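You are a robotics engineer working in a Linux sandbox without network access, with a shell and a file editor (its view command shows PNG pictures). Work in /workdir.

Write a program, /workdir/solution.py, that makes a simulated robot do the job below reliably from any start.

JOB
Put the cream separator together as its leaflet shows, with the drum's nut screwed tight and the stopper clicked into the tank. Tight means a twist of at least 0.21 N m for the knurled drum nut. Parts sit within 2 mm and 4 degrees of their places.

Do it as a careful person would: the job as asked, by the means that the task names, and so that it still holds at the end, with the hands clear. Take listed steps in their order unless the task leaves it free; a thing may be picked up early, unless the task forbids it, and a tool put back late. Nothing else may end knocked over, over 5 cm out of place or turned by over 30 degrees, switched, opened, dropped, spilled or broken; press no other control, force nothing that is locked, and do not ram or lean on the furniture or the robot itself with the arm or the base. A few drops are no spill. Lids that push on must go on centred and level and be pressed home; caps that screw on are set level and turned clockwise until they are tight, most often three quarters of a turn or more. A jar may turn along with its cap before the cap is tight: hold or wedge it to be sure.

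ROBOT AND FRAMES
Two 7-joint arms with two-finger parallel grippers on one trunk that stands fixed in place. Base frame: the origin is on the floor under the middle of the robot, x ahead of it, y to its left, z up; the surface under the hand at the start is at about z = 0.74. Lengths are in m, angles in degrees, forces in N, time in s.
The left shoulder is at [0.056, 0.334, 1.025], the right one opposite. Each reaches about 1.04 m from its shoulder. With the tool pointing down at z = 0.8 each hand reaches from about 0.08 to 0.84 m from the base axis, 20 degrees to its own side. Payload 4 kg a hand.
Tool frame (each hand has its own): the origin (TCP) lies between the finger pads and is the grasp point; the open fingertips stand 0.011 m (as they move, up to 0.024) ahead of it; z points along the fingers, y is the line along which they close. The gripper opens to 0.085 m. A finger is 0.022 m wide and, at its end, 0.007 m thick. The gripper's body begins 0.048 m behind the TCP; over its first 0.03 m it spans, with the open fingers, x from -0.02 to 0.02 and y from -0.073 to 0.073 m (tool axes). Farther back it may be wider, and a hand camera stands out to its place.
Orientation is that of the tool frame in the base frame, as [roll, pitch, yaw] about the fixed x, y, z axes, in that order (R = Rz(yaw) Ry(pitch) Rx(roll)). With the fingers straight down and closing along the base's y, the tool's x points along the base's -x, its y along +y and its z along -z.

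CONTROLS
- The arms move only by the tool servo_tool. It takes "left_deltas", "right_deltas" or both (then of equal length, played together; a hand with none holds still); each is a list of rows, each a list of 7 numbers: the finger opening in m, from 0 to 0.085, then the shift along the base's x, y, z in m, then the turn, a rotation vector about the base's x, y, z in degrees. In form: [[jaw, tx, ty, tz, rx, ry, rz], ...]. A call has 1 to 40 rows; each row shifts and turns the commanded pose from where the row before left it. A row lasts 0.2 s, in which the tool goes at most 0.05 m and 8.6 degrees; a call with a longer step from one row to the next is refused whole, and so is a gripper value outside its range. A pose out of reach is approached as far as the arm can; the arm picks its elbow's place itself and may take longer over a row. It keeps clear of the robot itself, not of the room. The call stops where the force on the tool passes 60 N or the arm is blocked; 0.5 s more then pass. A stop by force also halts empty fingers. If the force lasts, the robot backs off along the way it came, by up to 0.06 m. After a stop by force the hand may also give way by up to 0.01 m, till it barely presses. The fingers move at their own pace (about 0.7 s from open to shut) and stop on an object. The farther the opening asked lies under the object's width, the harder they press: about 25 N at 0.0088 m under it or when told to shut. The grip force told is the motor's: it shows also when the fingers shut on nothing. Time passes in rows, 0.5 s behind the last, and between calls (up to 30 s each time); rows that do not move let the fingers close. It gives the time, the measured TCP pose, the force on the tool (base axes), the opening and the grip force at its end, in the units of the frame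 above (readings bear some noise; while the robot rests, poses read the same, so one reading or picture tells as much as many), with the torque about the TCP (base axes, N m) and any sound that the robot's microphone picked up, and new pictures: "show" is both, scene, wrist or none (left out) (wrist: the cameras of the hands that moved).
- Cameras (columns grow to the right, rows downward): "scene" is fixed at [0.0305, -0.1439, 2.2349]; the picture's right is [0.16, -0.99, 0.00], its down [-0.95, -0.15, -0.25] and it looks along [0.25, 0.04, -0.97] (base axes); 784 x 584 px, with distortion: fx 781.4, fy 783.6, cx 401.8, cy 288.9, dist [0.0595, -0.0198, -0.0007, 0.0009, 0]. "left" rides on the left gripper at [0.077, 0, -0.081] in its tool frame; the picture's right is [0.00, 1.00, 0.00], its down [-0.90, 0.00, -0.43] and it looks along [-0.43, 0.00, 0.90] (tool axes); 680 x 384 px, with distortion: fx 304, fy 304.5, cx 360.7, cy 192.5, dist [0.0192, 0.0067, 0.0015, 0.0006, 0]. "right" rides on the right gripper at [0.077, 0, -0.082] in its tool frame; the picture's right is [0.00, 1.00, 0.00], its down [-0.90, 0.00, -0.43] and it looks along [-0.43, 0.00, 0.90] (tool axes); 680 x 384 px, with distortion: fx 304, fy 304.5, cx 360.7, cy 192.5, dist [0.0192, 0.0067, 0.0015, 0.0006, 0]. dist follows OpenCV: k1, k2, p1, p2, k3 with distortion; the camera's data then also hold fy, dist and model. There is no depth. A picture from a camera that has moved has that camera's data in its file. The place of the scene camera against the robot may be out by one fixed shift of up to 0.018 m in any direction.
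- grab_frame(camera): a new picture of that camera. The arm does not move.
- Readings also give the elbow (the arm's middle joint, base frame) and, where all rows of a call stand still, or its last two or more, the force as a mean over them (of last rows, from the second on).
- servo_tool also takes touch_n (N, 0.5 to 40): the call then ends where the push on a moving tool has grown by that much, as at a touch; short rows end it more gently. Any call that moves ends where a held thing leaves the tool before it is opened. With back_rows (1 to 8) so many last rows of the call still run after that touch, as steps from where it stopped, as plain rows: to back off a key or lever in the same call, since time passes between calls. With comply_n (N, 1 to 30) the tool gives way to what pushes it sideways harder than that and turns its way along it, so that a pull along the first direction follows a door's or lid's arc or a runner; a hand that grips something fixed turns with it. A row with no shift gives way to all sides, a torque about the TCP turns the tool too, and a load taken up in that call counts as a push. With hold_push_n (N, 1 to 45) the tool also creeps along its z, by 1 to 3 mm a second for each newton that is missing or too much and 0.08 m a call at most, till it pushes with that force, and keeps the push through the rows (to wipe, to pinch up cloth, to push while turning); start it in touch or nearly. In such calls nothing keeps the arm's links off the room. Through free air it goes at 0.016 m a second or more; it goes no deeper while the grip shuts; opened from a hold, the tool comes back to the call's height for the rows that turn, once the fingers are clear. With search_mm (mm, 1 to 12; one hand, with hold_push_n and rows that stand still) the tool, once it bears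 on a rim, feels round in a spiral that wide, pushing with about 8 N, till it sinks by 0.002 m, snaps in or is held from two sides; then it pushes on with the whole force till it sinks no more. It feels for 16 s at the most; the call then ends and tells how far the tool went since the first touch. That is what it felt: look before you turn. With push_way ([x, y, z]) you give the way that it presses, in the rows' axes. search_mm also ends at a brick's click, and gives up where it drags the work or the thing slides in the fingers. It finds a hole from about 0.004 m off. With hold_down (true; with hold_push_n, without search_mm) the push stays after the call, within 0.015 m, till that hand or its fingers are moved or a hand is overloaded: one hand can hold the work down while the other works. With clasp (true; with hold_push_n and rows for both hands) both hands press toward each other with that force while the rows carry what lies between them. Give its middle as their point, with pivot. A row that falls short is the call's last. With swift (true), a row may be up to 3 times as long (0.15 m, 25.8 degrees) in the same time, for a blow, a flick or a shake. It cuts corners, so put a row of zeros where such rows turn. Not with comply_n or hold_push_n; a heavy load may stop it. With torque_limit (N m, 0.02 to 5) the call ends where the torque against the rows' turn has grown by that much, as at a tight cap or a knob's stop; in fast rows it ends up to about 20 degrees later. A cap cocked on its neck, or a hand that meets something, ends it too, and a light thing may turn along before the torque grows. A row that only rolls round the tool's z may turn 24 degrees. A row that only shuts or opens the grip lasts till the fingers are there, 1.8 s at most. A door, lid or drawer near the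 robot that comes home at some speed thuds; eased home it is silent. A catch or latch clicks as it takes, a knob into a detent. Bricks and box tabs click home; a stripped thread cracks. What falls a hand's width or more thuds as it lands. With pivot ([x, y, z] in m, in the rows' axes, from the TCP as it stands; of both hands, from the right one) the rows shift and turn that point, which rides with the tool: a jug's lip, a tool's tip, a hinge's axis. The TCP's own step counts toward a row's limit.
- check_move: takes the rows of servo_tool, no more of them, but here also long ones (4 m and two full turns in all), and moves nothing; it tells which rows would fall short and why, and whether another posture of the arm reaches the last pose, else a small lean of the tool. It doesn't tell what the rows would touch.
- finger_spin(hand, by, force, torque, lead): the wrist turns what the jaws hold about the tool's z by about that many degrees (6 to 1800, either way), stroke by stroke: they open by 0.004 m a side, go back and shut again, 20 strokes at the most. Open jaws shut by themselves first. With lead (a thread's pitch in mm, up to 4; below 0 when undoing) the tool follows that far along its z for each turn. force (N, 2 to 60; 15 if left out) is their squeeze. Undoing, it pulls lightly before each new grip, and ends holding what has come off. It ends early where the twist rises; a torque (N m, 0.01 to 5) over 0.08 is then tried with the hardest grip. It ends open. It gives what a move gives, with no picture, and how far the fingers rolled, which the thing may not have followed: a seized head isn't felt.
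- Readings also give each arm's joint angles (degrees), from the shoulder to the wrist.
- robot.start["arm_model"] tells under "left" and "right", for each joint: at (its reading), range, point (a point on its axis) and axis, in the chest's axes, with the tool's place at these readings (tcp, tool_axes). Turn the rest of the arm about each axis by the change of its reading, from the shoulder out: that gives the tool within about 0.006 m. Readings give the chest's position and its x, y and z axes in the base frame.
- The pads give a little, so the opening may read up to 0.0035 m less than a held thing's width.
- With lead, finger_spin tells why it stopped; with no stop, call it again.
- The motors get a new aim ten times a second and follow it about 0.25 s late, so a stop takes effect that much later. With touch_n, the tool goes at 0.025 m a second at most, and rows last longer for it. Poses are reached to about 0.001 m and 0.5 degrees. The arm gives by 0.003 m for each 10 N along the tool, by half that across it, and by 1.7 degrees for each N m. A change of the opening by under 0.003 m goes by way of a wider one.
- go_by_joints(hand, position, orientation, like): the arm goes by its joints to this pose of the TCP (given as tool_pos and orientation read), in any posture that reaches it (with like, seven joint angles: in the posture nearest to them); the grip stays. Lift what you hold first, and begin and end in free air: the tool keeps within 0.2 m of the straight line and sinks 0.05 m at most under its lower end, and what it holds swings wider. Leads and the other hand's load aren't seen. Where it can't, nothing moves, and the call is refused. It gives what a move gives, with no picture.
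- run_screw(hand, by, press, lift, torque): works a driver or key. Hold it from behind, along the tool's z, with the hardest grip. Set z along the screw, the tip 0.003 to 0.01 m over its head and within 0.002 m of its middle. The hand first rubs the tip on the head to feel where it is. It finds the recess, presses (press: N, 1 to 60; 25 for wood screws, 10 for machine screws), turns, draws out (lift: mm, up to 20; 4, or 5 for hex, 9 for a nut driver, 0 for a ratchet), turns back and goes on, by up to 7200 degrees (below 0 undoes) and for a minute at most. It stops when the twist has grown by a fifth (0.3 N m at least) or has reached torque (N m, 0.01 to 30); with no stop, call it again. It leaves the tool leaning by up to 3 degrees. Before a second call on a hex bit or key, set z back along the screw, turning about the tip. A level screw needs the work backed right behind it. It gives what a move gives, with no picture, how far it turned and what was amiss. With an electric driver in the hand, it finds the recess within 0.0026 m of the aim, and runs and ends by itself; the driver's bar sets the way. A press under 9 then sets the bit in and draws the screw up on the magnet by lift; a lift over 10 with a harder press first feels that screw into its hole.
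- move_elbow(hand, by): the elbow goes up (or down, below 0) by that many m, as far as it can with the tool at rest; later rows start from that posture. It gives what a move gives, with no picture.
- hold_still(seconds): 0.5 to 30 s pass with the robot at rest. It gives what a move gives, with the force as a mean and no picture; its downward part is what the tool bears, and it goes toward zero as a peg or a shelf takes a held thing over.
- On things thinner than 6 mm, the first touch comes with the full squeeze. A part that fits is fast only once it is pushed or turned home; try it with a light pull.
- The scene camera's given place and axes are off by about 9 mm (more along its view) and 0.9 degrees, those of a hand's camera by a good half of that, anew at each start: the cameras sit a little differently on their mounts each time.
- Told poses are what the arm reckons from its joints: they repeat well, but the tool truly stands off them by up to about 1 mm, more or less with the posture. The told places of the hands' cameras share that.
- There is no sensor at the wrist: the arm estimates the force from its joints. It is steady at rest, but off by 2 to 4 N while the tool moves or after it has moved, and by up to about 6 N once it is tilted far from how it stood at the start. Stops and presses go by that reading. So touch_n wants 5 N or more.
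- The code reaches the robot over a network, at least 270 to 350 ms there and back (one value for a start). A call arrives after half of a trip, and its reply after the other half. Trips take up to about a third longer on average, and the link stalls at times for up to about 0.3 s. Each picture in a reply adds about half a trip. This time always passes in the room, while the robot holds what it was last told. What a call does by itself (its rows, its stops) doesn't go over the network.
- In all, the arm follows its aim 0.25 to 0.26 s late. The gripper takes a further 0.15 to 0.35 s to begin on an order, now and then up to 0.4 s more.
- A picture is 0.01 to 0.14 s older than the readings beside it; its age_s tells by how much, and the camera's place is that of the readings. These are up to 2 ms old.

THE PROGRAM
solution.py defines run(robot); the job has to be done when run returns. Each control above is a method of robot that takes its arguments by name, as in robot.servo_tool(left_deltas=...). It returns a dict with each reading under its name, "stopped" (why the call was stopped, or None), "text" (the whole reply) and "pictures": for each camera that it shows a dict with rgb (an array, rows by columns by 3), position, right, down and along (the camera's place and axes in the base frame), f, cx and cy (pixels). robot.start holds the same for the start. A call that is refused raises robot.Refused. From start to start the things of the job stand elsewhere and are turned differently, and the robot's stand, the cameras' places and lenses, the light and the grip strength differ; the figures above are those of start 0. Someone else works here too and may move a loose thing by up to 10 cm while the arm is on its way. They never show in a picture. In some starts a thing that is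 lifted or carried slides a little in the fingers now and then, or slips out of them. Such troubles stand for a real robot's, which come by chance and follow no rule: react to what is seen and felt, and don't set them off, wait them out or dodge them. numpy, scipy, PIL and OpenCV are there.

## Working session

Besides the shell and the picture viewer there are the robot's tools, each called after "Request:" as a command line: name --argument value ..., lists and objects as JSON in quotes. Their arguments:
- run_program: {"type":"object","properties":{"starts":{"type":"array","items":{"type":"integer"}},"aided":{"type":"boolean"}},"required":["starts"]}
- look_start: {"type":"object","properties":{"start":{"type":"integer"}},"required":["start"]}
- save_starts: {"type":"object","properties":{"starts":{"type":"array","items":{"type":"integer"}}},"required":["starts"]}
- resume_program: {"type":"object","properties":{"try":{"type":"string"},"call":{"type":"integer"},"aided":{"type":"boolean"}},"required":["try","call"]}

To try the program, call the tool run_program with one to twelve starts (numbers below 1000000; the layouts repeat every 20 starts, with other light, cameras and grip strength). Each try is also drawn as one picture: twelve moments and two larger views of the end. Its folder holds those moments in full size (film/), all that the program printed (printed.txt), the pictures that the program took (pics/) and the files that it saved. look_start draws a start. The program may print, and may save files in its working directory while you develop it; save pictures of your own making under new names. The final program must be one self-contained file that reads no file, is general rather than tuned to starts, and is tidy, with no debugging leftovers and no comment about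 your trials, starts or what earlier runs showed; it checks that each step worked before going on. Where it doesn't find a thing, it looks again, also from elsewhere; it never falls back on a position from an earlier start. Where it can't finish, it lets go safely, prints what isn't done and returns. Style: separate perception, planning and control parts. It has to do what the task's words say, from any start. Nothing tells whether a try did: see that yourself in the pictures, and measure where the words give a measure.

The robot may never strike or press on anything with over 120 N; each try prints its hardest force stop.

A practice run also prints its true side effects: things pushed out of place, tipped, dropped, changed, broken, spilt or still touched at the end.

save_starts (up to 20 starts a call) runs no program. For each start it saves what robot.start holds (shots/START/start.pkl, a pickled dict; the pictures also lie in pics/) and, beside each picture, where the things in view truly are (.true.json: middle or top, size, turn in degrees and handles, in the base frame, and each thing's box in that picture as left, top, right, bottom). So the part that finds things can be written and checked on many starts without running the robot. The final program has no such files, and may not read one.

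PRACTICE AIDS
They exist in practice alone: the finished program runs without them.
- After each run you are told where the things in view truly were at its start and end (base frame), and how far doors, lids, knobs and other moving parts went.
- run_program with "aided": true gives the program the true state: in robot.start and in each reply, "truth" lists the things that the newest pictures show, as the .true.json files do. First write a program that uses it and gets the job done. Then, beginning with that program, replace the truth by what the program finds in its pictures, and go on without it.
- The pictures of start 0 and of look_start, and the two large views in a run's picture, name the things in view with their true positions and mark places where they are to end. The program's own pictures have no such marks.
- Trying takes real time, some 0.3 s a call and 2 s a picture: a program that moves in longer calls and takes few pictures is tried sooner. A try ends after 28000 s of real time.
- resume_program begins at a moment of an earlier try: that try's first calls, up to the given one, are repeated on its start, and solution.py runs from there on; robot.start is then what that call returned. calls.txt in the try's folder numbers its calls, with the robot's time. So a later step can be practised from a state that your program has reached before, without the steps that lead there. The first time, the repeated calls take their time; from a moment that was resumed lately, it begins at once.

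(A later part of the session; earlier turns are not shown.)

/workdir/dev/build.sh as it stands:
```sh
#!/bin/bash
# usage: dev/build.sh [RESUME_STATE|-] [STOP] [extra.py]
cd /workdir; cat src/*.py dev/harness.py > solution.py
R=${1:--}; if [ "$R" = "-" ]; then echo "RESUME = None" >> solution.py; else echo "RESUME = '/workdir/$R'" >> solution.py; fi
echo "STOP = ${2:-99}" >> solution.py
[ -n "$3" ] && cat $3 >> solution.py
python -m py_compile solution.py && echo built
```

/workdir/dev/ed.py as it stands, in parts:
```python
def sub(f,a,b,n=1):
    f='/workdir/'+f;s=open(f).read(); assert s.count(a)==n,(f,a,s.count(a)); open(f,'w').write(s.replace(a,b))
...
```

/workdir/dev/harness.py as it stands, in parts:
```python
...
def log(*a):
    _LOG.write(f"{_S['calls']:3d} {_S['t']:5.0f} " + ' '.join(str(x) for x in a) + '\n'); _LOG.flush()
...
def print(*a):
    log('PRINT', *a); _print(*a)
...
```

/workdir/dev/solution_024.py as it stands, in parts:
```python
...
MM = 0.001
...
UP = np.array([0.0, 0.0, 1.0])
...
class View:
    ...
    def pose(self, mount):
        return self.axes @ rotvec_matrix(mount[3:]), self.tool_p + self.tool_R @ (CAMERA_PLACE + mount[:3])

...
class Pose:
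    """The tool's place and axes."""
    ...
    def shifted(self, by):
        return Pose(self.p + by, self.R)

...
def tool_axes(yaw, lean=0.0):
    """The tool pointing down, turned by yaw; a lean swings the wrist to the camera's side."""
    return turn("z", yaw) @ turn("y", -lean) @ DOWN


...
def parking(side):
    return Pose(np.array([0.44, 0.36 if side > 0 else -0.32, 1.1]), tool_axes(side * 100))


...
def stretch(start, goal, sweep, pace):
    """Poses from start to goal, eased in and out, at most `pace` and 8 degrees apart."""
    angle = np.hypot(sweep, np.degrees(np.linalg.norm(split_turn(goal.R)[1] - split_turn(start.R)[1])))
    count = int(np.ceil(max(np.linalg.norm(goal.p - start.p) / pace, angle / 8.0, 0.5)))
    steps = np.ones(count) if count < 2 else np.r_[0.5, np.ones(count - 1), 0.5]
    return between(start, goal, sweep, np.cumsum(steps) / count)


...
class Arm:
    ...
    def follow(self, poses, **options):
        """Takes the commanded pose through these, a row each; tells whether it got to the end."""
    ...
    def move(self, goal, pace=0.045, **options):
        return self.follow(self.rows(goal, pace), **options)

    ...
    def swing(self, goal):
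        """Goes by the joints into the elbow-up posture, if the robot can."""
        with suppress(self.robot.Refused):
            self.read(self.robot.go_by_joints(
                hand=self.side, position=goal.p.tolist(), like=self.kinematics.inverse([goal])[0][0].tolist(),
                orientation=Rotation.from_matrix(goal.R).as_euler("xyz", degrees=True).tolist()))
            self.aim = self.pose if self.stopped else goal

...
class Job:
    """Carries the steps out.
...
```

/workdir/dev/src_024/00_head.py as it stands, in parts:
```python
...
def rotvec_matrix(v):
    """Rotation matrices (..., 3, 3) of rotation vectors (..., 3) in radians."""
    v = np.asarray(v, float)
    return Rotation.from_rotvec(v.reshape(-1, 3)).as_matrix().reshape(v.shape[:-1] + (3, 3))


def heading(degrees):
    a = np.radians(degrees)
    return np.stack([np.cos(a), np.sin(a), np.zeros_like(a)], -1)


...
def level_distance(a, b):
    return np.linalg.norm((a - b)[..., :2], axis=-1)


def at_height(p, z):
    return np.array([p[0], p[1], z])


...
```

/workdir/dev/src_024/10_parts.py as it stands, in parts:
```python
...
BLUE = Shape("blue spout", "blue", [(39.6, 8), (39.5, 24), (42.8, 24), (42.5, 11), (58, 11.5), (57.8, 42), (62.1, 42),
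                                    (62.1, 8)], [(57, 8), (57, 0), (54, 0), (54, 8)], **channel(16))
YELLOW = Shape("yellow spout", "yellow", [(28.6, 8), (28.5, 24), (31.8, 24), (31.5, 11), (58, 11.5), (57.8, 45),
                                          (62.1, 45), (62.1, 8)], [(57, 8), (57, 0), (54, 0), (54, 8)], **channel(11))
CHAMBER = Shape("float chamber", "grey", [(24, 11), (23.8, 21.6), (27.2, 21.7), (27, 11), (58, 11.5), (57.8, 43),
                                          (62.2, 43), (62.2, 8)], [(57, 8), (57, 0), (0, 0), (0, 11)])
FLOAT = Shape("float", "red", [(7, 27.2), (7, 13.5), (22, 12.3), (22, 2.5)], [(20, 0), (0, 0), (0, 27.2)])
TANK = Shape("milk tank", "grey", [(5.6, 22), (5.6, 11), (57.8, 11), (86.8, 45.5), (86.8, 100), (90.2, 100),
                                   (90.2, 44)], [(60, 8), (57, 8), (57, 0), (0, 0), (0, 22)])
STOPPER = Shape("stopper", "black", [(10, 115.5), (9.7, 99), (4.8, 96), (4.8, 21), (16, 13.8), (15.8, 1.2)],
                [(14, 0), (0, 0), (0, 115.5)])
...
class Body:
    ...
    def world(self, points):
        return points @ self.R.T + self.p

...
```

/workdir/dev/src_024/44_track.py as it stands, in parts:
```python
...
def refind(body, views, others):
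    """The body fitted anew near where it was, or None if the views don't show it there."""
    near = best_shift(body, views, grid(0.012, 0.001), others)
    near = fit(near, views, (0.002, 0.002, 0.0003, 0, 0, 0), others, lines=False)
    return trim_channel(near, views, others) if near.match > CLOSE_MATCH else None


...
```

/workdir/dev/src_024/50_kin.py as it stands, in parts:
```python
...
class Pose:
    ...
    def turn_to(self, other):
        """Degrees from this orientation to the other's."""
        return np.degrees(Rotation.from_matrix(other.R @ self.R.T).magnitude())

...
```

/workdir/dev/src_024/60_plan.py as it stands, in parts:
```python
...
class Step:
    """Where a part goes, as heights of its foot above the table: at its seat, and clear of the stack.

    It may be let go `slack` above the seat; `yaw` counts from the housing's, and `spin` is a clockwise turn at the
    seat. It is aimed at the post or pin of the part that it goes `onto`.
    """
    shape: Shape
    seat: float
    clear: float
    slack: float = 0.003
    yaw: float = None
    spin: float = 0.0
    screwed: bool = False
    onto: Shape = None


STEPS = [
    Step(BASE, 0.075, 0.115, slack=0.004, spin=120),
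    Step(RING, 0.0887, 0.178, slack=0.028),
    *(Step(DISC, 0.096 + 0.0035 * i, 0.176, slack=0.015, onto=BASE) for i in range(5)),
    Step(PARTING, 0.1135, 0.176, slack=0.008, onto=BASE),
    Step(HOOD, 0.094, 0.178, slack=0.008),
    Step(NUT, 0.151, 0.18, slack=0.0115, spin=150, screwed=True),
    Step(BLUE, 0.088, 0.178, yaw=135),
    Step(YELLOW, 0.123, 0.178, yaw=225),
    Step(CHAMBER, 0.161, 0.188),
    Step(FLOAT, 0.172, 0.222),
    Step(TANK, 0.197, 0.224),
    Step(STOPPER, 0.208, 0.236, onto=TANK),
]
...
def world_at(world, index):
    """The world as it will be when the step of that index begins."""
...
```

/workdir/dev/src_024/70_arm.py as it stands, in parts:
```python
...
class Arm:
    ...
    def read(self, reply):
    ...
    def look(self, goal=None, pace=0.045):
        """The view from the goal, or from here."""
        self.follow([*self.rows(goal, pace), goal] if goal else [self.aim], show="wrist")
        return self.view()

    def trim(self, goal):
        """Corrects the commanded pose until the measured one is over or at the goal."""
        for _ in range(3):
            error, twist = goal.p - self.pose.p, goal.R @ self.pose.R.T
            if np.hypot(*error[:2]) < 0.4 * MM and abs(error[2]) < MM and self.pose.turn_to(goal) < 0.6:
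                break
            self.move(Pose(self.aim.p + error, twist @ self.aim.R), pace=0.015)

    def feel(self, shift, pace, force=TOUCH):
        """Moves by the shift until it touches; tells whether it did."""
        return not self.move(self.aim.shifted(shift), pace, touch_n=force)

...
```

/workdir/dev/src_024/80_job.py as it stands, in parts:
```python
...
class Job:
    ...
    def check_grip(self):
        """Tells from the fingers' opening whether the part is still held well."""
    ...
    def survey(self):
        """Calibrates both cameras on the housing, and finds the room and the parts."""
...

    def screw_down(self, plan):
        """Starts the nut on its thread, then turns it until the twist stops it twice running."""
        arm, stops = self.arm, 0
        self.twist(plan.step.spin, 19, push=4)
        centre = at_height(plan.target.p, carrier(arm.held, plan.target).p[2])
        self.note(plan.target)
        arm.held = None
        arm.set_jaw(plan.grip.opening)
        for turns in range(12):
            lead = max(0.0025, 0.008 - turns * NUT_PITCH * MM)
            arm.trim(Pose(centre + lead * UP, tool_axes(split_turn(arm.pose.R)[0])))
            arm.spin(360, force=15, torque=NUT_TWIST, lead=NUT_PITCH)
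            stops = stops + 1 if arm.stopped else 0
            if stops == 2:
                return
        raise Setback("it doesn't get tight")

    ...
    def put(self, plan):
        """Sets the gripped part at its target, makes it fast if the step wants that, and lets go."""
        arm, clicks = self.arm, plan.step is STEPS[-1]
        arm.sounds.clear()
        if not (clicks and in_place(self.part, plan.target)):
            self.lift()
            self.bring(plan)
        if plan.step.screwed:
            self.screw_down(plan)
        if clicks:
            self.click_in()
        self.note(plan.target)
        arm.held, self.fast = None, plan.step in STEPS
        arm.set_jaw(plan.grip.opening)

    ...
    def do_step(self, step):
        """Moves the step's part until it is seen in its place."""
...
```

```bash
cd /workdir && cat dev/crash.py; cat dev/probe.py | head -60; sed -n 1,200p src/50_kin.py
```

```text
_run2 = run
def run(robot):
    _run2(robot); raise RuntimeError('experiment only')
def _bring(s, plan):
    if plan.step.shape is not STOPPER or plan.step not in STEPS: return _br(s, plan)
    arm, over = s.arm, plan.over; rng = np.random.default_rng(int(abs(arm.axis[0]) * 1e7))
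    s.see_held(s.travel(carrier(arm.held, over).shifted(HEADROOM * UP)))
    tank = s.world.stack[-1]
    for k in range(26):
        view = arm.look(carrier(arm.held, over), pace=0.015); s.see_held(view)
        t = fit(tank, [view], (0.002, 0.002, 0, 0, 0, 0), [arm.load, *s.world.stack[:-1]]); tank = replace(tank, p=t.p)
        off = np.r_[rng.normal(0, 0.0004 + 0.00005 * k, 2), 0]
        arm.trim(carrier(arm.held, replace(over, p=at_height(t.p, over.p[2]) + off)))
        before = arm.load.p - t.p
        touched = arm.feel(-(arm.load.p[2] - plan.target.p[2] - 0.006) * UP, pace=0.003)
        after = arm.load.p - t.p
        tr = [x['centre'] for x in _S['truth'] if x['name'] == 'milk tank']
        log('PROBE', k, 'tank', (t.p - plan.target.p)[:2] * 1000, 'm%.2f' % t.match, 'before', before[:2] * 1000, 'after', after[:2] * 1000, 'h %.1f' % ((arm.load.p[2] - plan.target.p[2]) * 1000), touched, 'yaw %.0f' % azimuth(arm.pose.R[:, 0]), tr, arm.sounds)
        if arm.sounds: break
    raise Unfinished('probed')
_br = Job.bring; Job.bring = _bring
def _run(robot):
    job = Job(robot); job.survey(); job.world = world_at(job.world, 10)
    try:
        for step in STEPS[10:]: job.do_step(step)
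    except (Unfinished, Setback, robot.Refused) as e: print('STOPPED', e)

# ----------------------------------------------------------------------------------------------
# Planning: the arm
# ----------------------------------------------------------------------------------------------

WRIST_BACK, ELBOW_RADIUS = 0.309, 0.115


@dataclass(eq=False)
class Pose:
    """The tool's place and axes."""
    p: np.ndarray
    R: np.ndarray

    @property
    def lean(self):
        return angle_between(self.R[:, 2], -UP)

    def turn_to(self, other):
        """Degrees from this orientation to the other's."""
        return np.degrees(Rotation.from_matrix(other.R @ self.R.T).magnitude())

    def shifted(self, by):
        return Pose(self.p + by, self.R)

    def lifted_to(self, z):
        return Pose(at_height(self.p, z), self.R)


def tool_axes(yaw, lean=0.0):
    """The tool pointing down, turned by yaw; a lean swings the wrist to the camera's side."""
    return turn("z", yaw) @ turn("y", -lean) @ DOWN


def split_turn(R):
    """A tool orientation as its yaw and the rotation vector of what lean is left."""
    quaternion = Rotation.from_matrix(R @ DOWN).as_quat()
    yaw = np.degrees(2 * np.arctan2(quaternion[2], quaternion[3]))
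    return yaw, Rotation.from_matrix(turn("z", -yaw) @ R @ DOWN).as_rotvec()


class Kinematics:
    """One arm's model; all methods work on many postures at once."""

    def __init__(self, start, side):
        model = start["arm_model"][side]
        chest, axes = np.array(start["chest position"]), np.array(start["chest axes"])
        self.zero = np.array(model["at"])
        self.low, self.high = np.array(model["range"]).T
        self.points = chest + np.array(model["point"]) @ axes
        self.axes = unit(np.array(model["axis"]) @ axes)
        self.tcp = chest + np.array(model["tcp"]) @ axes
        self.tool = Rotation.from_matrix((np.array(model["tool_axes"]) @ axes).T).as_matrix()
        self.shoulder, self.sense = self.points[1], np.sign(self.axes[0, 2])
        self.swivel = {"left": 0.0, "right": 20.0}[side]

    def forward(self, q):
        """The TCP, the tool's axes, and each joint's point and axis."""
        q = np.atleast_2d(q)
        turns = rotvec_matrix(np.radians(q - self.zero)[:, :, None] * self.axes)
        R, t = np.tile(np.eye(3), (len(q), 1, 1)), np.zeros((len(q), 3))
        points, axes = [], []
        for j in range(7):
            points.append(R @ self.points[j] + t)
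            axes.append(R @ self.axes[j])
            R = R @ turns[:, j]
            t = points[-1] - R @ self.points[j]
        return R @ self.tcp + t, R @ self.tool, np.stack(points, 1), np.stack(axes, 1)

    def approach(self, q, p, R, joints, rounds):
        """Moves these joints as little as may be toward the poses; gives the angles, and whether they get there."""
        q = np.array(q, float)
        for _ in range(rounds):
            tcp, tool, points, axes = self.forward(q)
            error = np.hstack([p - tcp, 0.3 * Rotation.from_matrix(R @ tool.transpose(0, 2, 1)).as_rotvec()])
            J = np.concatenate([np.cross(axes, tcp[:, None] - points), 0.3 * axes], 2)[:, joints]
            damped = J @ J.transpose(0, 2, 1) + 1e-4 * np.eye(len(joints))
            step = np.linalg.solve(damped, J @ error[:, :, None])[:, :, 0]
            q[:, joints] += np.degrees(step * np.minimum(1, 0.4 / (np.abs(step).max(1, keepdims=True) + 1e-9)))
            q[:, 3] = np.maximum(q[:, 3], 3.0)
        return q, np.abs(error).max(1) < 5e-4

    def margin(self, q):
        return np.minimum(q - self.low, self.high - q).min(-1)

    def inverse(self, poses):
        """Joint angles with the elbow up, and how far they are from their limits (below 0: out of reach)."""
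        p, R = np.array([pose.p for pose in poses]), np.array([pose.R for pose in poses])
        q = np.tile([0.0, 30.0, self.swivel, 80.0, 0.0, 70.0, 0.0], (len(p), 1))
        q[:, 0] = self.sense * azimuth(p - WRIST_BACK * R[:, :, 2] - self.shoulder) + self.swivel * 0.7
        q[:, 6] = self.sense * wrap(azimuth(R[:, :, 1]) - azimuth(self.forward(q)[1][:, :, 1]))
        q, reached = self.approach(q, p, R, [0, 1, 3, 4, 5, 6], 14)
        q[:, 6] = wrap(q[:, 6])
        return q, np.where(reached, self.margin(q), -1.0)

    def posture_after(self, q, poses, room):
        """Where the joints, moving least, end up by way of the poses; None if they can't or the elbow meets a wall."""
        q = np.atleast_2d(q)
        for pose in poses:
            q, reached = self.approach(q, pose.p[None], pose.R[None], list(range(7)), 4)
            if not reached[0] or self.margin(q)[0] < 2 or q[0, 3] < 12 or self.elbow_gap(q, room)[0] < 0:
                return None
        return q[0]

    def elbow_gap(self, q, room):
        return room.gap(self.forward(q)[2][:, 3]) - ELBOW_RADIUS

    def sweep(self, q, start, goal):
        """The turn about the vertical from start to goal, the way round that the wrist can go."""
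        change = self.inverse([goal])[0][0] - q
        likely = self.sense * (change[0] + change[6] - 0.7 * change[2])
        return likely + wrap(split_turn(goal.R)[0] - split_turn(start.R)[0] - likely)


def between(start, goal, sweep, shares):
    """Poses on the straight way; what the hand holds turns about the vertical only, if it does in all."""
    (yaw, lean), end_lean = split_turn(start.R), split_turn(goal.R)[1]
    return [Pose(start.p + s * (goal.p - start.p),
                 turn("z", yaw + s * sweep) @ rotvec_matrix(lean + s * (end_lean - lean)) @ DOWN) for s in shares]
```

```bash
cd /workdir && ls runs/024_start133/pics | grep png | tail -50 | tr '\n' ' '; cat dev/mont.py; cat runs/024_start133/pics/$(ls runs/024_start133/pics | grep json | tail -1)
```

```text
194_left.png 195_left.png 202_left.png 203_left.png 204_left.png 237_left.png 239_left.png 246_left.png 247_left.png 248_left.png 251_left.png 252_left.png 262_left.png 263_left.png 264_left.png 267_left.png 269_left.png 270_left.png 272_left.png 274_left.png 275_left.png 276_left.png 278_left.png 279_left.png 280_left.png 287_left.png 288_left.png 289_left.png 292_left.png 294_right.png 300_right.png 302_right.png 303_right.png 308_right.png 309_right.png 318_right.png 319_right.png 320_right.png 327_right.png 328_right.png 334_right.png 335_right.png 336_right.png 340_right.png 344_right.png 345_right.png 352_right.png 353_right.png 354_right.png 358_right.png import pickle,sys,numpy as np
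from PIL import Image,ImageDraw
def load(p):
    if p.endswith('.pkl'): return Image.fromarray(pickle.load(open(p,'rb'))['pic']['rgb'])
    return Image.open(p).convert('RGB')
def mont(paths,out,cols=2,scale=1.5,rot=True,gain=1.0):
    ims=[load(p) for p in paths]
    w,h=[int(v*scale) for v in ims[0].size]
    W=Image.new('RGB',(w*cols,h*((len(ims)+cols-1)//cols)))
    for i,(im,p) in enumerate(zip(ims,paths)):
        im=im.resize((w,h),Image.LANCZOS)
        if rot: im=im.rotate(180)
        if gain!=1: im=Image.fromarray((255*(np.asarray(im)/255.)**(1/gain)).astype('uint8'))
        ImageDraw.Draw(im).text((4,4),p.split('/')[-1],fill=(255,255,0))
        W.paste(im,(w*(i%cols),h*(i//cols)))
    W.save(out)
if __name__=='__main__':
    import os
    mont(sys.argv[2:],sys.argv[1],int(os.environ.get('C',2)),float(os.environ.get('S',1.5)),os.environ.get('ROT','1')=='1',float(os.environ.get('G',1)))
{"position": [0.4847, 0.01, 1.1787], "right": [0.0085, 1.0, 0.001], "down": [0.7557, -0.0071, 0.6549], "along": [0.6549, -0.0048, -0.7557], "f": 304.0, "cx": 360.7, "cy": 192.5, "fy": 304.5, "dist": [0.0192, 0.0067, 0.0015, 0.0006, 0], "model": "radial", "age_s": 0.03}
```

```bash
cd /workdir && P=runs/024_start133/pics; C=3 S=0.75 ROT=0 python dev/mont.py v/m.png $P/{262,263,264,267,269,270,272,274,275,276,278,279,280,287,288,289,292}_left.png
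```

```text
(no output)
```

View /workdir/v/m.png

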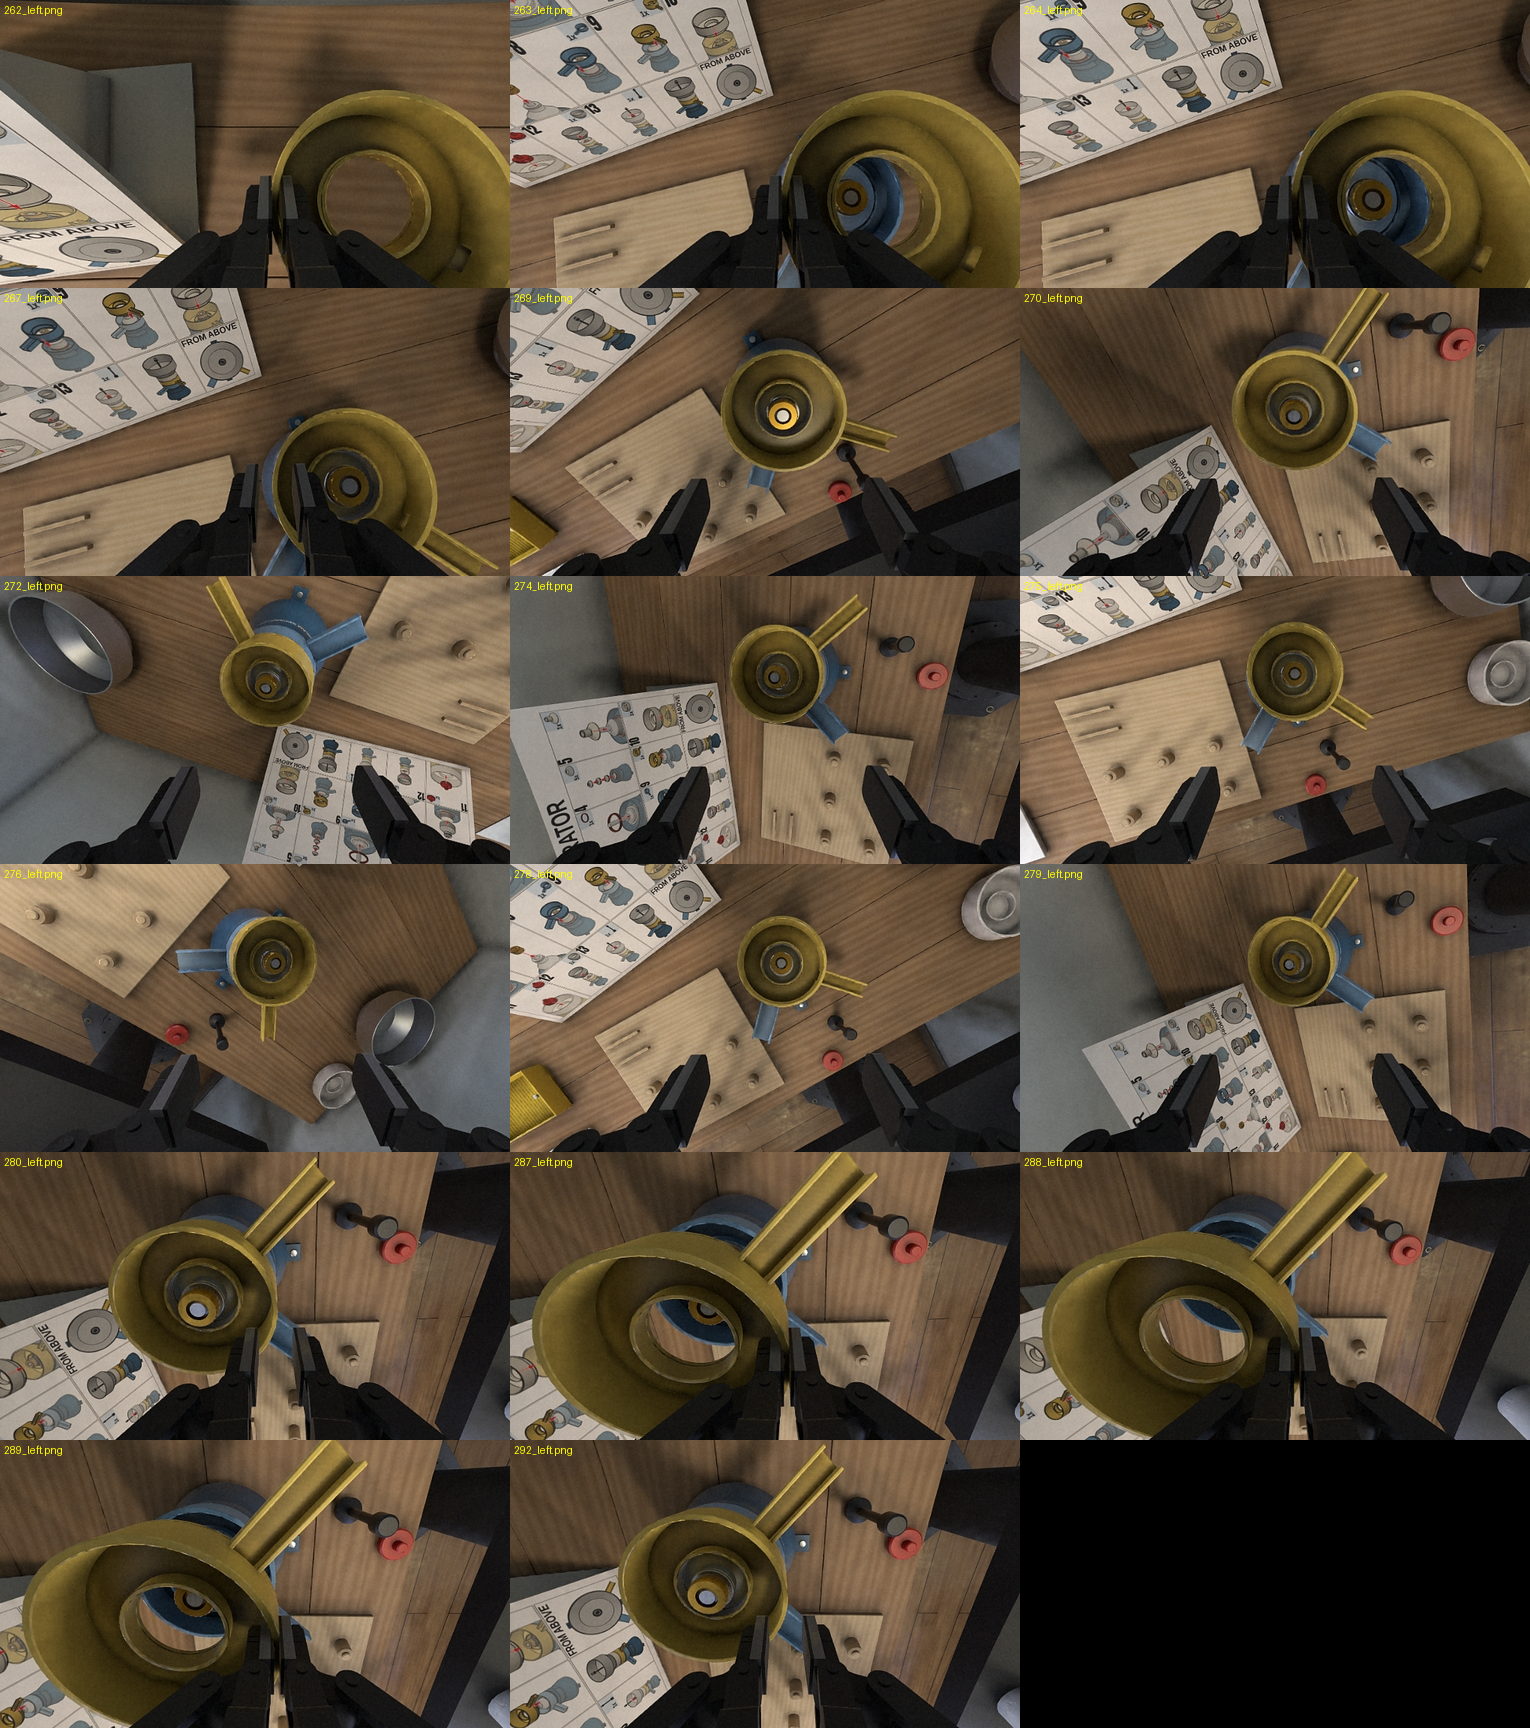

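```bash
cd /workdir
cat > dev/stick.py <<'E'
def _run(robot):
    job = Job(robot); arm = job.arms[1]; job.arms[0].swing(parking(1))
    for P, yaw in (((0.42, -0.05, 1.03), 120), ((0.55, -0.03, 1.03), -75)):
        home = Pose(np.array(P), tool_axes(yaw))
        arm.swing(home.shifted(0.03 * UP)); arm.move(home, pace=0.015)
        for name, rise in (('flat', 0), ('up4', 0.004), ('up25', 0.025), ('wag', -1)):
            for ax in (0, 1):
                out = []
                for k in (0, .5, 1, 1.5, 2, 1.5, 1, .5, 0, -.5, -1, 0):
                    g = home.shifted(np.eye(3)[ax] * k * MM)
                    if rise > 0: arm.follow([*stretch(arm.aim, g.shifted(rise * UP), 0, 0.015), *stretch(g.shifted(rise * UP), g, 0, 0.005)])
                    elif rise < 0: arm.follow([g.shifted(np.array([.004, .004, .004])), g.shifted(np.array([.004, .004, .004])), g.shifted(np.array([.002, .002, .002])), g])
                    else: arm.follow([g])
                    out.append((arm.pose.p - g.p) * 1000)
                out = np.array(out)
                log(name, 'xy'[ax], 'ex', out[:, 0], 'ey', out[:, 1])
E
cat dev/stick.py dev/crash.py > dev/x.py; dev/build.sh - 99 dev/x.py
```

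```text
built
```

Request:
run_program --starts '[0]' --aided true

```text
start 0: the program crashed; ended at 358 s after 197 calls; force stops 0; side effects: none; picture: runs/025_start0/film.png
truly, at the start (base frame, m): drum base middle [0.546, 0.146, 0.793], turned 11.0 degrees; red sealing ring middle [0.504, 0.342, 0.761], turned -90.0 degrees; cone disc middle [0.314, 0.337, 0.771], turned -90.0 degrees; cone disc middle [0.314, 0.242, 0.771], turned -90.0 degrees; cone disc middle [0.314, 0.147, 0.771], turned -90.0 degrees; cone disc middle [0.404, 0.337, 0.771], turned -90.0 degrees; cone disc middle [0.404, 0.242, 0.771], turned -90.0 degrees; white parting disc middle [0.404, 0.147, 0.781], turned -90.0 degrees; drum hood middle [0.504, 0.242, 0.777], turned -90.0 degrees; blue skim milk spout middle [0.317, -0.255, 0.761], turned -88.0 degrees; yellow cream spout middle [0.484, -0.242, 0.762], turned -88.0 degrees; white float chamber middle [0.431, -0.442, 0.761], turned 99.0 degrees; red float middle [0.289, -0.055, 0.754], turned 82.0 degrees; milk tank middle [0.715, -0.403, 0.79], turned -92.0 degrees; knurled drum nut middle [0.595, 0.029, 0.746], turned 179.0 degrees; tank stopper middle [0.712, -0.15, 0.798], turned -111.0 degrees
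truly, at the end (base frame, m): drum base middle [0.546, 0.146, 0.793], turned 11.0 degrees; red sealing ring middle [0.504, 0.342, 0.761], turned -90.0 degrees; cone disc middle [0.314, 0.337, 0.771], turned -90.0 degrees; cone disc middle [0.314, 0.242, 0.771], turned -90.0 degrees; cone disc middle [0.314, 0.147, 0.771], turned -90.0 degrees; cone disc middle [0.404, 0.337, 0.771], turned -90.0 degrees; cone disc middle [0.404, 0.242, 0.771], turned -90.0 degrees; white parting disc middle [0.404, 0.147, 0.781], turned -90.0 degrees; drum hood middle [0.504, 0.242, 0.777], turned -90.0 degrees; blue skim milk spout middle [0.317, -0.255, 0.761], turned -88.0 degrees; yellow cream spout middle [0.484, -0.242, 0.762], turned -88.0 degrees; white float chamber middle [0.431, -0.442, 0.761], turned 99.0 degrees; red float middle [0.289, -0.055, 0.754], turned 82.0 degrees; milk tank middle [0.715, -0.403, 0.79], turned -92.0 degrees; knurled drum nut middle [0.595, 0.029, 0.746], turned 179.0 degrees; tank stopper middle [0.712, -0.15, 0.798], turned -111.0 degrees
Traceback (most recent call last):
  File "solution.py", line 2164, in run
    _run2(robot); raise RuntimeError('experiment only')
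                  ^^^^^^^^^^^^^^^^^^^^^^^^^^^^^^^^^^^^^
RuntimeError: experiment only
```

```bash
cd /workdir && cp dev/solution_024.py solution.py; cut -c11- runs/025_start0/log.txt
```

```text
    go_by_joints left {} [ 440.2  360.  1099.9] w85.1 
    go_by_joints right {} [ 419.8  -49.8 1059.8] w85.1 
flat x ex [-0.2  0.3 -0.4  0.5 -0.2  0.3 -0.3  0.3 -0.4  0.2 -0.4 -0.3] ey [-0.2  0.2  0.3  0.3  0.3  0.3  0.2  0.2 -0.1 -0.1 -0.2  0.1]
flat y ex [-0.4 -0.4  0.4  0.3  0.   0.1  0.4  0.3 -0.6 -0.5 -0.4 -0.5] ey [ 0.1 -0.4  0.1 -0.5  0.3  0.7 -0.1  0.5 -0.2  0.4 -0.2 -0.2]
up4 x ex [-0.5  0.3 -0.1  0.2 -0.2 -0.3 -0.8  0.1 -0.3  0.3  0.   0. ] ey [ 0.  -0.1  0.2  0.4  0.4  0.4  0.3  0.3  0.1  0.3  0.   0.4]
up4 y ex [ 0.1  0.2  0.4  0.4 -0.3  0.   0.1  0.4 -0.3  0.   0.1  0.3] ey [ 0.3 -0.2  0.4  0.  -0.1 -0.1  0.3 -0.2  0.2 -0.1  0.4 -0.1]
up25 x ex [-0.7  0.2  0.   0.1  0.1  0.2 -0.2  0.   0.   0.   0.3  0.1] ey [-0.4 -0.2 -0.1  0.1  0.1  0.   0.2  0.  -0.1  0.4 -0.4  0.2]
up25 y ex [0.1 0.3 0.2 0.4 0.5 0.  0.  0.1 0.3 0.  0.2 0. ] ey [-0.3 -0.1 -0.3  0.  -0.1  0.1  0.1  0.  -0.1  0.1 -0.3  0.2]
wag x ex [-0.1  0.   0.   0.   0.1  0.3 -0.2 -0.2 -0.2 -0.2  0.3 -0.1] ey [ 0.   0.1  0.3  0.4 -0.1 -0.2 -0.2 -0.4 -0.2  0.   0.   0.3]
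wag y ex [-0.1 -0.1 -0.1  0.2  0.   0.1 -0.1  0.4 -0.2 -0.1 -0.2  0. ] ey [ 0.2 -0.3  0.4  0.1  0.4 -0.4  0.2  0.1  0.6  0.3  0.4  0.2]
    go_by_joints right {} [ 550.   -30.5 1059.8] w85.1 
flat x ex [-0.1 -0.6  0.  -0.6  0.3  0.7 -0.3  0.3 -0.2  0.4 -0.2  0. ] ey [-0.3 -0.2  0.   0.1  0.1  0.2  0.2  0.1  0.2  0.1 -0.2 -0.2]
flat y ex [-0.1 -0.1 -0.3 -0.3 -0.4 -0.3  0.1  0.  -0.1 -0.2  0.2 -0.1] ey [-0.1 -0.6  0.1 -0.6  0.3  0.6 -0.3  0.3 -0.2  0.5 -0.1  0.1]
up4 x ex [-0.1 -0.3  0.1 -0.2  0.2  0.  -0.3 -0.1  0.2 -0.1  0.4 -0.3] ey [ 0.1 -0.1  0.3  0.2  0.4  0.1 -0.1  0.2 -0.1 -0.2  0.   0.4]
up4 y ex [-0.1 -0.4 -0.3 -0.3 -0.5 -0.4 -0.2  0.1  0.2  0.1  0.2 -0.2] ey [ 0.3  0.  -0.4 -0.2  0.1 -0.5  0.2 -0.3  0.3  0.5 -0.2 -0.1]
up25 x ex [ 0.3 -0.4 -0.8 -0.3 -0.2 -0.1  0.  -0.4 -0.4 -0.1 -0.1  0.1] ey [-0.4 -0.2 -0.2 -0.3  0.4  0.   0.   0.1 -0.1  0.3  0.5  0.5]
up25 y ex [ 0.1  0.2 -0.8 -0.2  0.   0.5  0.2  0.  -0.2 -0.5 -0.1 -0.1] ey [ 0.1  0.1  0.3 -0.  -0.  -0.2 -0.   0.3  0.1  0.2  0.   0.1]
wag x ex [-0.2 -0.2 -0.1 -0.1 -0.1  0.1 -0.3 -0.7 -0.5 -0.4 -0.2 -0.2] ey [0.6 0.2 0.1 0.1 0.2 0.5 0.4 0.7 0.5 0.4 0.1 0.4]
wag y ex [-0.2 -0.6 -0.2 -0.5 -0.6 -0.2 -0.3 -0.5 -0.1 -0.2 -0.1 -0.2] ey [ 0.5  0.1 -0.  -0.1 -0.1  0.3  0.2  0.   0.3  0.2  0.7  0.3]
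END cpu2
```

```bash
cd /workdir && cat > /tmp/e.py <<'E'
exec(open('dev/ed.py').read())
sub('src/70_arm.py', '''        """Corrects the commanded pose until the measured one is over or at the goal."""
        for _ in range(3):
            error, twist = goal.p - self.pose.p, goal.R @ self.pose.R.T
            if np.hypot(*error[:2]) < 0.4 * MM and abs(error[2]) < MM and self.pose.turn_to(goal) < 0.6:
                break
            self.move(Pose(self.aim.p + error, twist @ self.aim.R), pace=0.015)
''', '''        """Corrects the commanded pose until the measured one is at the goal; the later errors are averaged."""
        for count in (1, 2, 3):
            error, twist = goal.p - self.pose.p, Rotation.from_matrix(goal.R @ self.pose.R.T).as_rotvec()
            if np.hypot(*error[:2]) < 0.4 * MM and abs(error[2]) < MM and self.pose.turn_to(goal) < 0.6:
                break
            self.move(Pose(self.aim.p + error / count, rotvec_matrix(twist / count) @ self.aim.R), pace=0.015)
''')
sub('src/80_job.py', '''    def screw_down(self, plan):''', '''    def centre(self, target):
        """Eases the seated part up and sets it down anew until it is seen in the middle of its play."""
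        arm, others = self.arm, self.world.others(self.part)
        for _ in range(3):
            seen = refind(target, [arm.look()], others)
            if not seen or level_distance(seen.p, target.p) < 0.8 * MM:
                return
            eased = arm.aim.shifted(0.004 * UP)
            arm.follow([eased, eased, eased.shifted(0.8 * at_height(target.p - seen.p, 0))])
            arm.feel(-0.009 * UP, pace=0.002)
            self.check_grip()

    def screw_down(self, plan):''')
sub('src/80_job.py', '''        if plan.step.screwed:
            self.screw_down(plan)
''', '''        if plan.step.has_play:
            self.centre(plan.target)
        if plan.step.screwed:
            self.screw_down(plan)
''')
sub('src/60_plan.py', '''    screwed: bool = False
''', '''    screwed: bool = False
    has_play: bool = False
''')
sub('src/60_plan.py', '''    Step(BLUE, 0.088, 0.178, yaw=135),
    Step(YELLOW, 0.123, 0.178, yaw=225),
    Step(CHAMBER, 0.161, 0.188),
    Step(FLOAT, 0.172, 0.222),
    Step(TANK, 0.197, 0.224),
''', '''    Step(BLUE, 0.088, 0.178, yaw=135, has_play=True),
    Step(YELLOW, 0.123, 0.178, yaw=225, has_play=True),
    Step(CHAMBER, 0.161, 0.188, has_play=True),
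    Step(FLOAT, 0.172, 0.222, has_play=True),
    Step(TANK, 0.197, 0.224, has_play=True),
''')
E
python /tmp/e.py
cat > dev/centre.py <<'E'
def _meas(s, tag, body):
    v = s.arm.look(); others = [b for b in s.world.others(s.part) if b is not body]
    r = refind(body, [v], others)
    log('MEAS', tag, body.shape.name, 'v%d' % v.n, None if not r else (r.p - at_height(s.arm.axis, body.p[2])) * 1000, _b(r), 'f', np.array(s.arm.reply[s.arm.side + '_wrist_force']), 'tcp', s.arm.pose.p * 1000, 'w%.1f' % (s.arm.width * 1000))
    return r
_cen = Job.centre
def _ce(s, target):
    log('STOPTEXT', s.arm.stopped); _cen(s, target); _meas(s, 'held', target)
Job.centre = _ce
_csd = Job.check_set_down
def _cs(s, target):
    if level_distance(target.p, s.arm.axis) < 0.002: _meas(s, 'open', target)
    _csd(s, target)
    if target.shape is STOPPER and level_distance(target.p, s.arm.axis) < 0.002: _meas(s, 'risen', s.world.stack[-1])
Job.check_set_down = _cs
_ci = Job.click_in
def _cl(s):
    _ci(s); arm = s.arm; tank = s.world.stack[-1]; log('SOUNDS', arm.sounds)
    r = _meas(s, 'clicked', tank)
    arm.follow([arm.aim.shifted(0.001 * UP)]); r = _meas(s, 'eased', tank)
    way = heading(float(abs(arm.axis[0]) * 1e8 % 360)) * 1.2 * MM
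    for goal in (arm.axis + way, arm.axis + way, arm.axis, arm.axis, arm.axis):
        if not r: break
        e = at_height(goal - r.p, 0); arm.follow([arm.aim.shifted(e)]); r = _meas(s, 'shift %s' % (e[:2] * 1000), tank)
Job.click_in = _cl
def _run(robot):
    job = Job(robot); job.survey(); w = world_at(job.world, 10)
    w.loose += [b for b in job.world.loose if b not in w.loose]; job.world = w
    try:
        for step in STEPS[10:]: job.do_step(step)
    except (Unfinished, Setback, robot.Refused) as e: print('STOPPED', e)
E
cat src/55_world.py | sed -n 1,140p
```

```text
# ----------------------------------------------------------------------------------------------
# Planning: what is in the way
# ----------------------------------------------------------------------------------------------

IDLE_HAND = Shape("idle hand", "black", [(0, 450), (100, 450), (100, 60), (55, -20), (0, -20)])
PAD_BALLS = 12


def in_hand(body, pose):
    """The body in the frame of a tool at that pose."""
    return replace(body, p=(body.p - pose.p) @ pose.R, R=pose.R.T @ body.R)


def carried(held, pose):
    """Where a held body is with the tool at that pose."""
    return replace(held, p=pose.p + pose.R @ held.p, R=pose.R @ held.R)


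def carrier(held, body):
    """The tool pose that puts a held body at this one's pose."""
    R = body.R @ held.R.T
    return Pose(body.p - R @ held.p, R)


def hand_balls(jaw):
    """Balls (x, y, z, radius in the tool frame) that cover the hand; those of the pads come first."""
    half, tip = jaw / 2, finger_tip(jaw)
    pads = [(x, s * (half + 0.004), tip - z, 0.006)
            for x, s, z in product((-0.005, 0.005), (-1, 1), (0.006, 0.017, 0.028))]
    links = [(0, s * (half + y), tip - z, 0.014) for s in (-1, 1) for y, z in ((0.008, 0.044), (0.019, 0.056))]
    palm = [(0, y * max(0.03, half + 0.011), -0.069, 0.021) for y in (-1, -0.5, 0, 0.5, 1)]
    wrist = [(0, y, -0.1, 0.04) for y in (-0.015, 0.015)] + [(0, 0, -z, 0.05) for z in (0.14, 0.18, 0.22, 0.26, 0.31)]
    cameras = [(0.083, 0, -0.094, 0.026), (0.05, 0, -0.11, 0.025), *((0.06, y, -0.17, 0.03) for y in (-0.022, 0.022))]
    return np.array(pads + links + palm + wrist + cameras)


def load_balls(held):
    """Points, as balls in the tool frame, that cover a held body."""
    shape = held.shape
    ways = heading(np.linspace(0, 360, max(8, int(shape.radius / 0.002)), endpoint=False))
    outer = [(r, z) for r, z in shape.section if r >= shape.section[shape.section[:, 1] <= z + MM, 0].max() - MM]
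    points = [shape.spread(int(3000 * shape.span))[0], *(r * ways + z * UP for r, z in outer if r)]
    points += [low + box_corners((0, 0, 0), (1, 1, 1)) * (high - low) * [share, 1, 1]
               for low, high in shape.blocks for share in np.linspace(0.2, 1, 5)]
    return np.pad(held.world(np.vstack(points)), ((0, 0), (0, 1)))


def carry_balls(held, jaw, pose):
    """Balls that cover the hand at that pose and its load, with room for this to slide down in the fingers."""
    load = load_balls(held)
    return np.vstack([hand_balls(jaw), load, load - np.r_[0.018 * pose.R[2], 0]])


def gaps(poses, balls, obstacles):
    """For each tool pose and each obstacle, its least gap (0.05 m at most) from the balls."""
    R, p = np.array([pose.R for pose in poses]), np.array([pose.p for pose in poses])
    points = (balls[:, :3] @ R.transpose(0, 2, 1) + p[:, None]).reshape(-1, 3)
    radii = np.tile(balls[:, 3], len(poses))
    found = np.full((len(obstacles), len(points)), 0.05)
    for gap, obstacle in zip(found, obstacles):
        near = np.ones(len(points), bool)
        if isinstance(obstacle, Body):
            near = np.linalg.norm(points - obstacle.middle, axis=1) < obstacle.shape.span + 0.05 + radii
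        if near.any():
            gap[near] = np.minimum(0.05, obstacle.gap(points[near]) - radii[near])
    return found.reshape(len(obstacles), len(poses), -1).min(2).T


def clearance(poses, balls, obstacles):
    return gaps(poses, balls, obstacles).min(1)


@dataclass
class World:
    """The room, the ground, the stack from the housing up, the loose parts, and the nearest x sure to be table."""
    room: Room
    ground: Ground
    stack: list
    loose: list
    front: float

    @property
    def top(self):
        """The middle of the stack's top."""
        return max((body.world(body.shape.height * UP) for body in self.stack), key=lambda point: point[2])

    def others(self, body=None):
        return [other for other in self.stack + self.loose if other is not body]

    def obstacles(self, body=None):
        return [self.room, self.ground, *self.others(body)]


def build_world(room, housing, loose):
    room.free([housing, *loose])
    ground = Ground([body for body in loose if body.shape in (DISC, PARTING)])
    return World(room, ground, [housing], loose, min(body.p[0] for body in loose))
```

```bash
cd /workdir && python - <<'E'
s=open('dev/centre.py').read()
s=s.replace("""w = world_at(job.world, 10)
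    w.loose += [b for b in job.world.loose if b not in w.loose]; job.world = w""","job.world = world_at(job.world, 10)")
open('dev/centre.py','w').write(s)
E
cat dev/centre.py dev/crash.py > dev/x.py; dev/build.sh - 99 dev/x.py
```

```text
built
```

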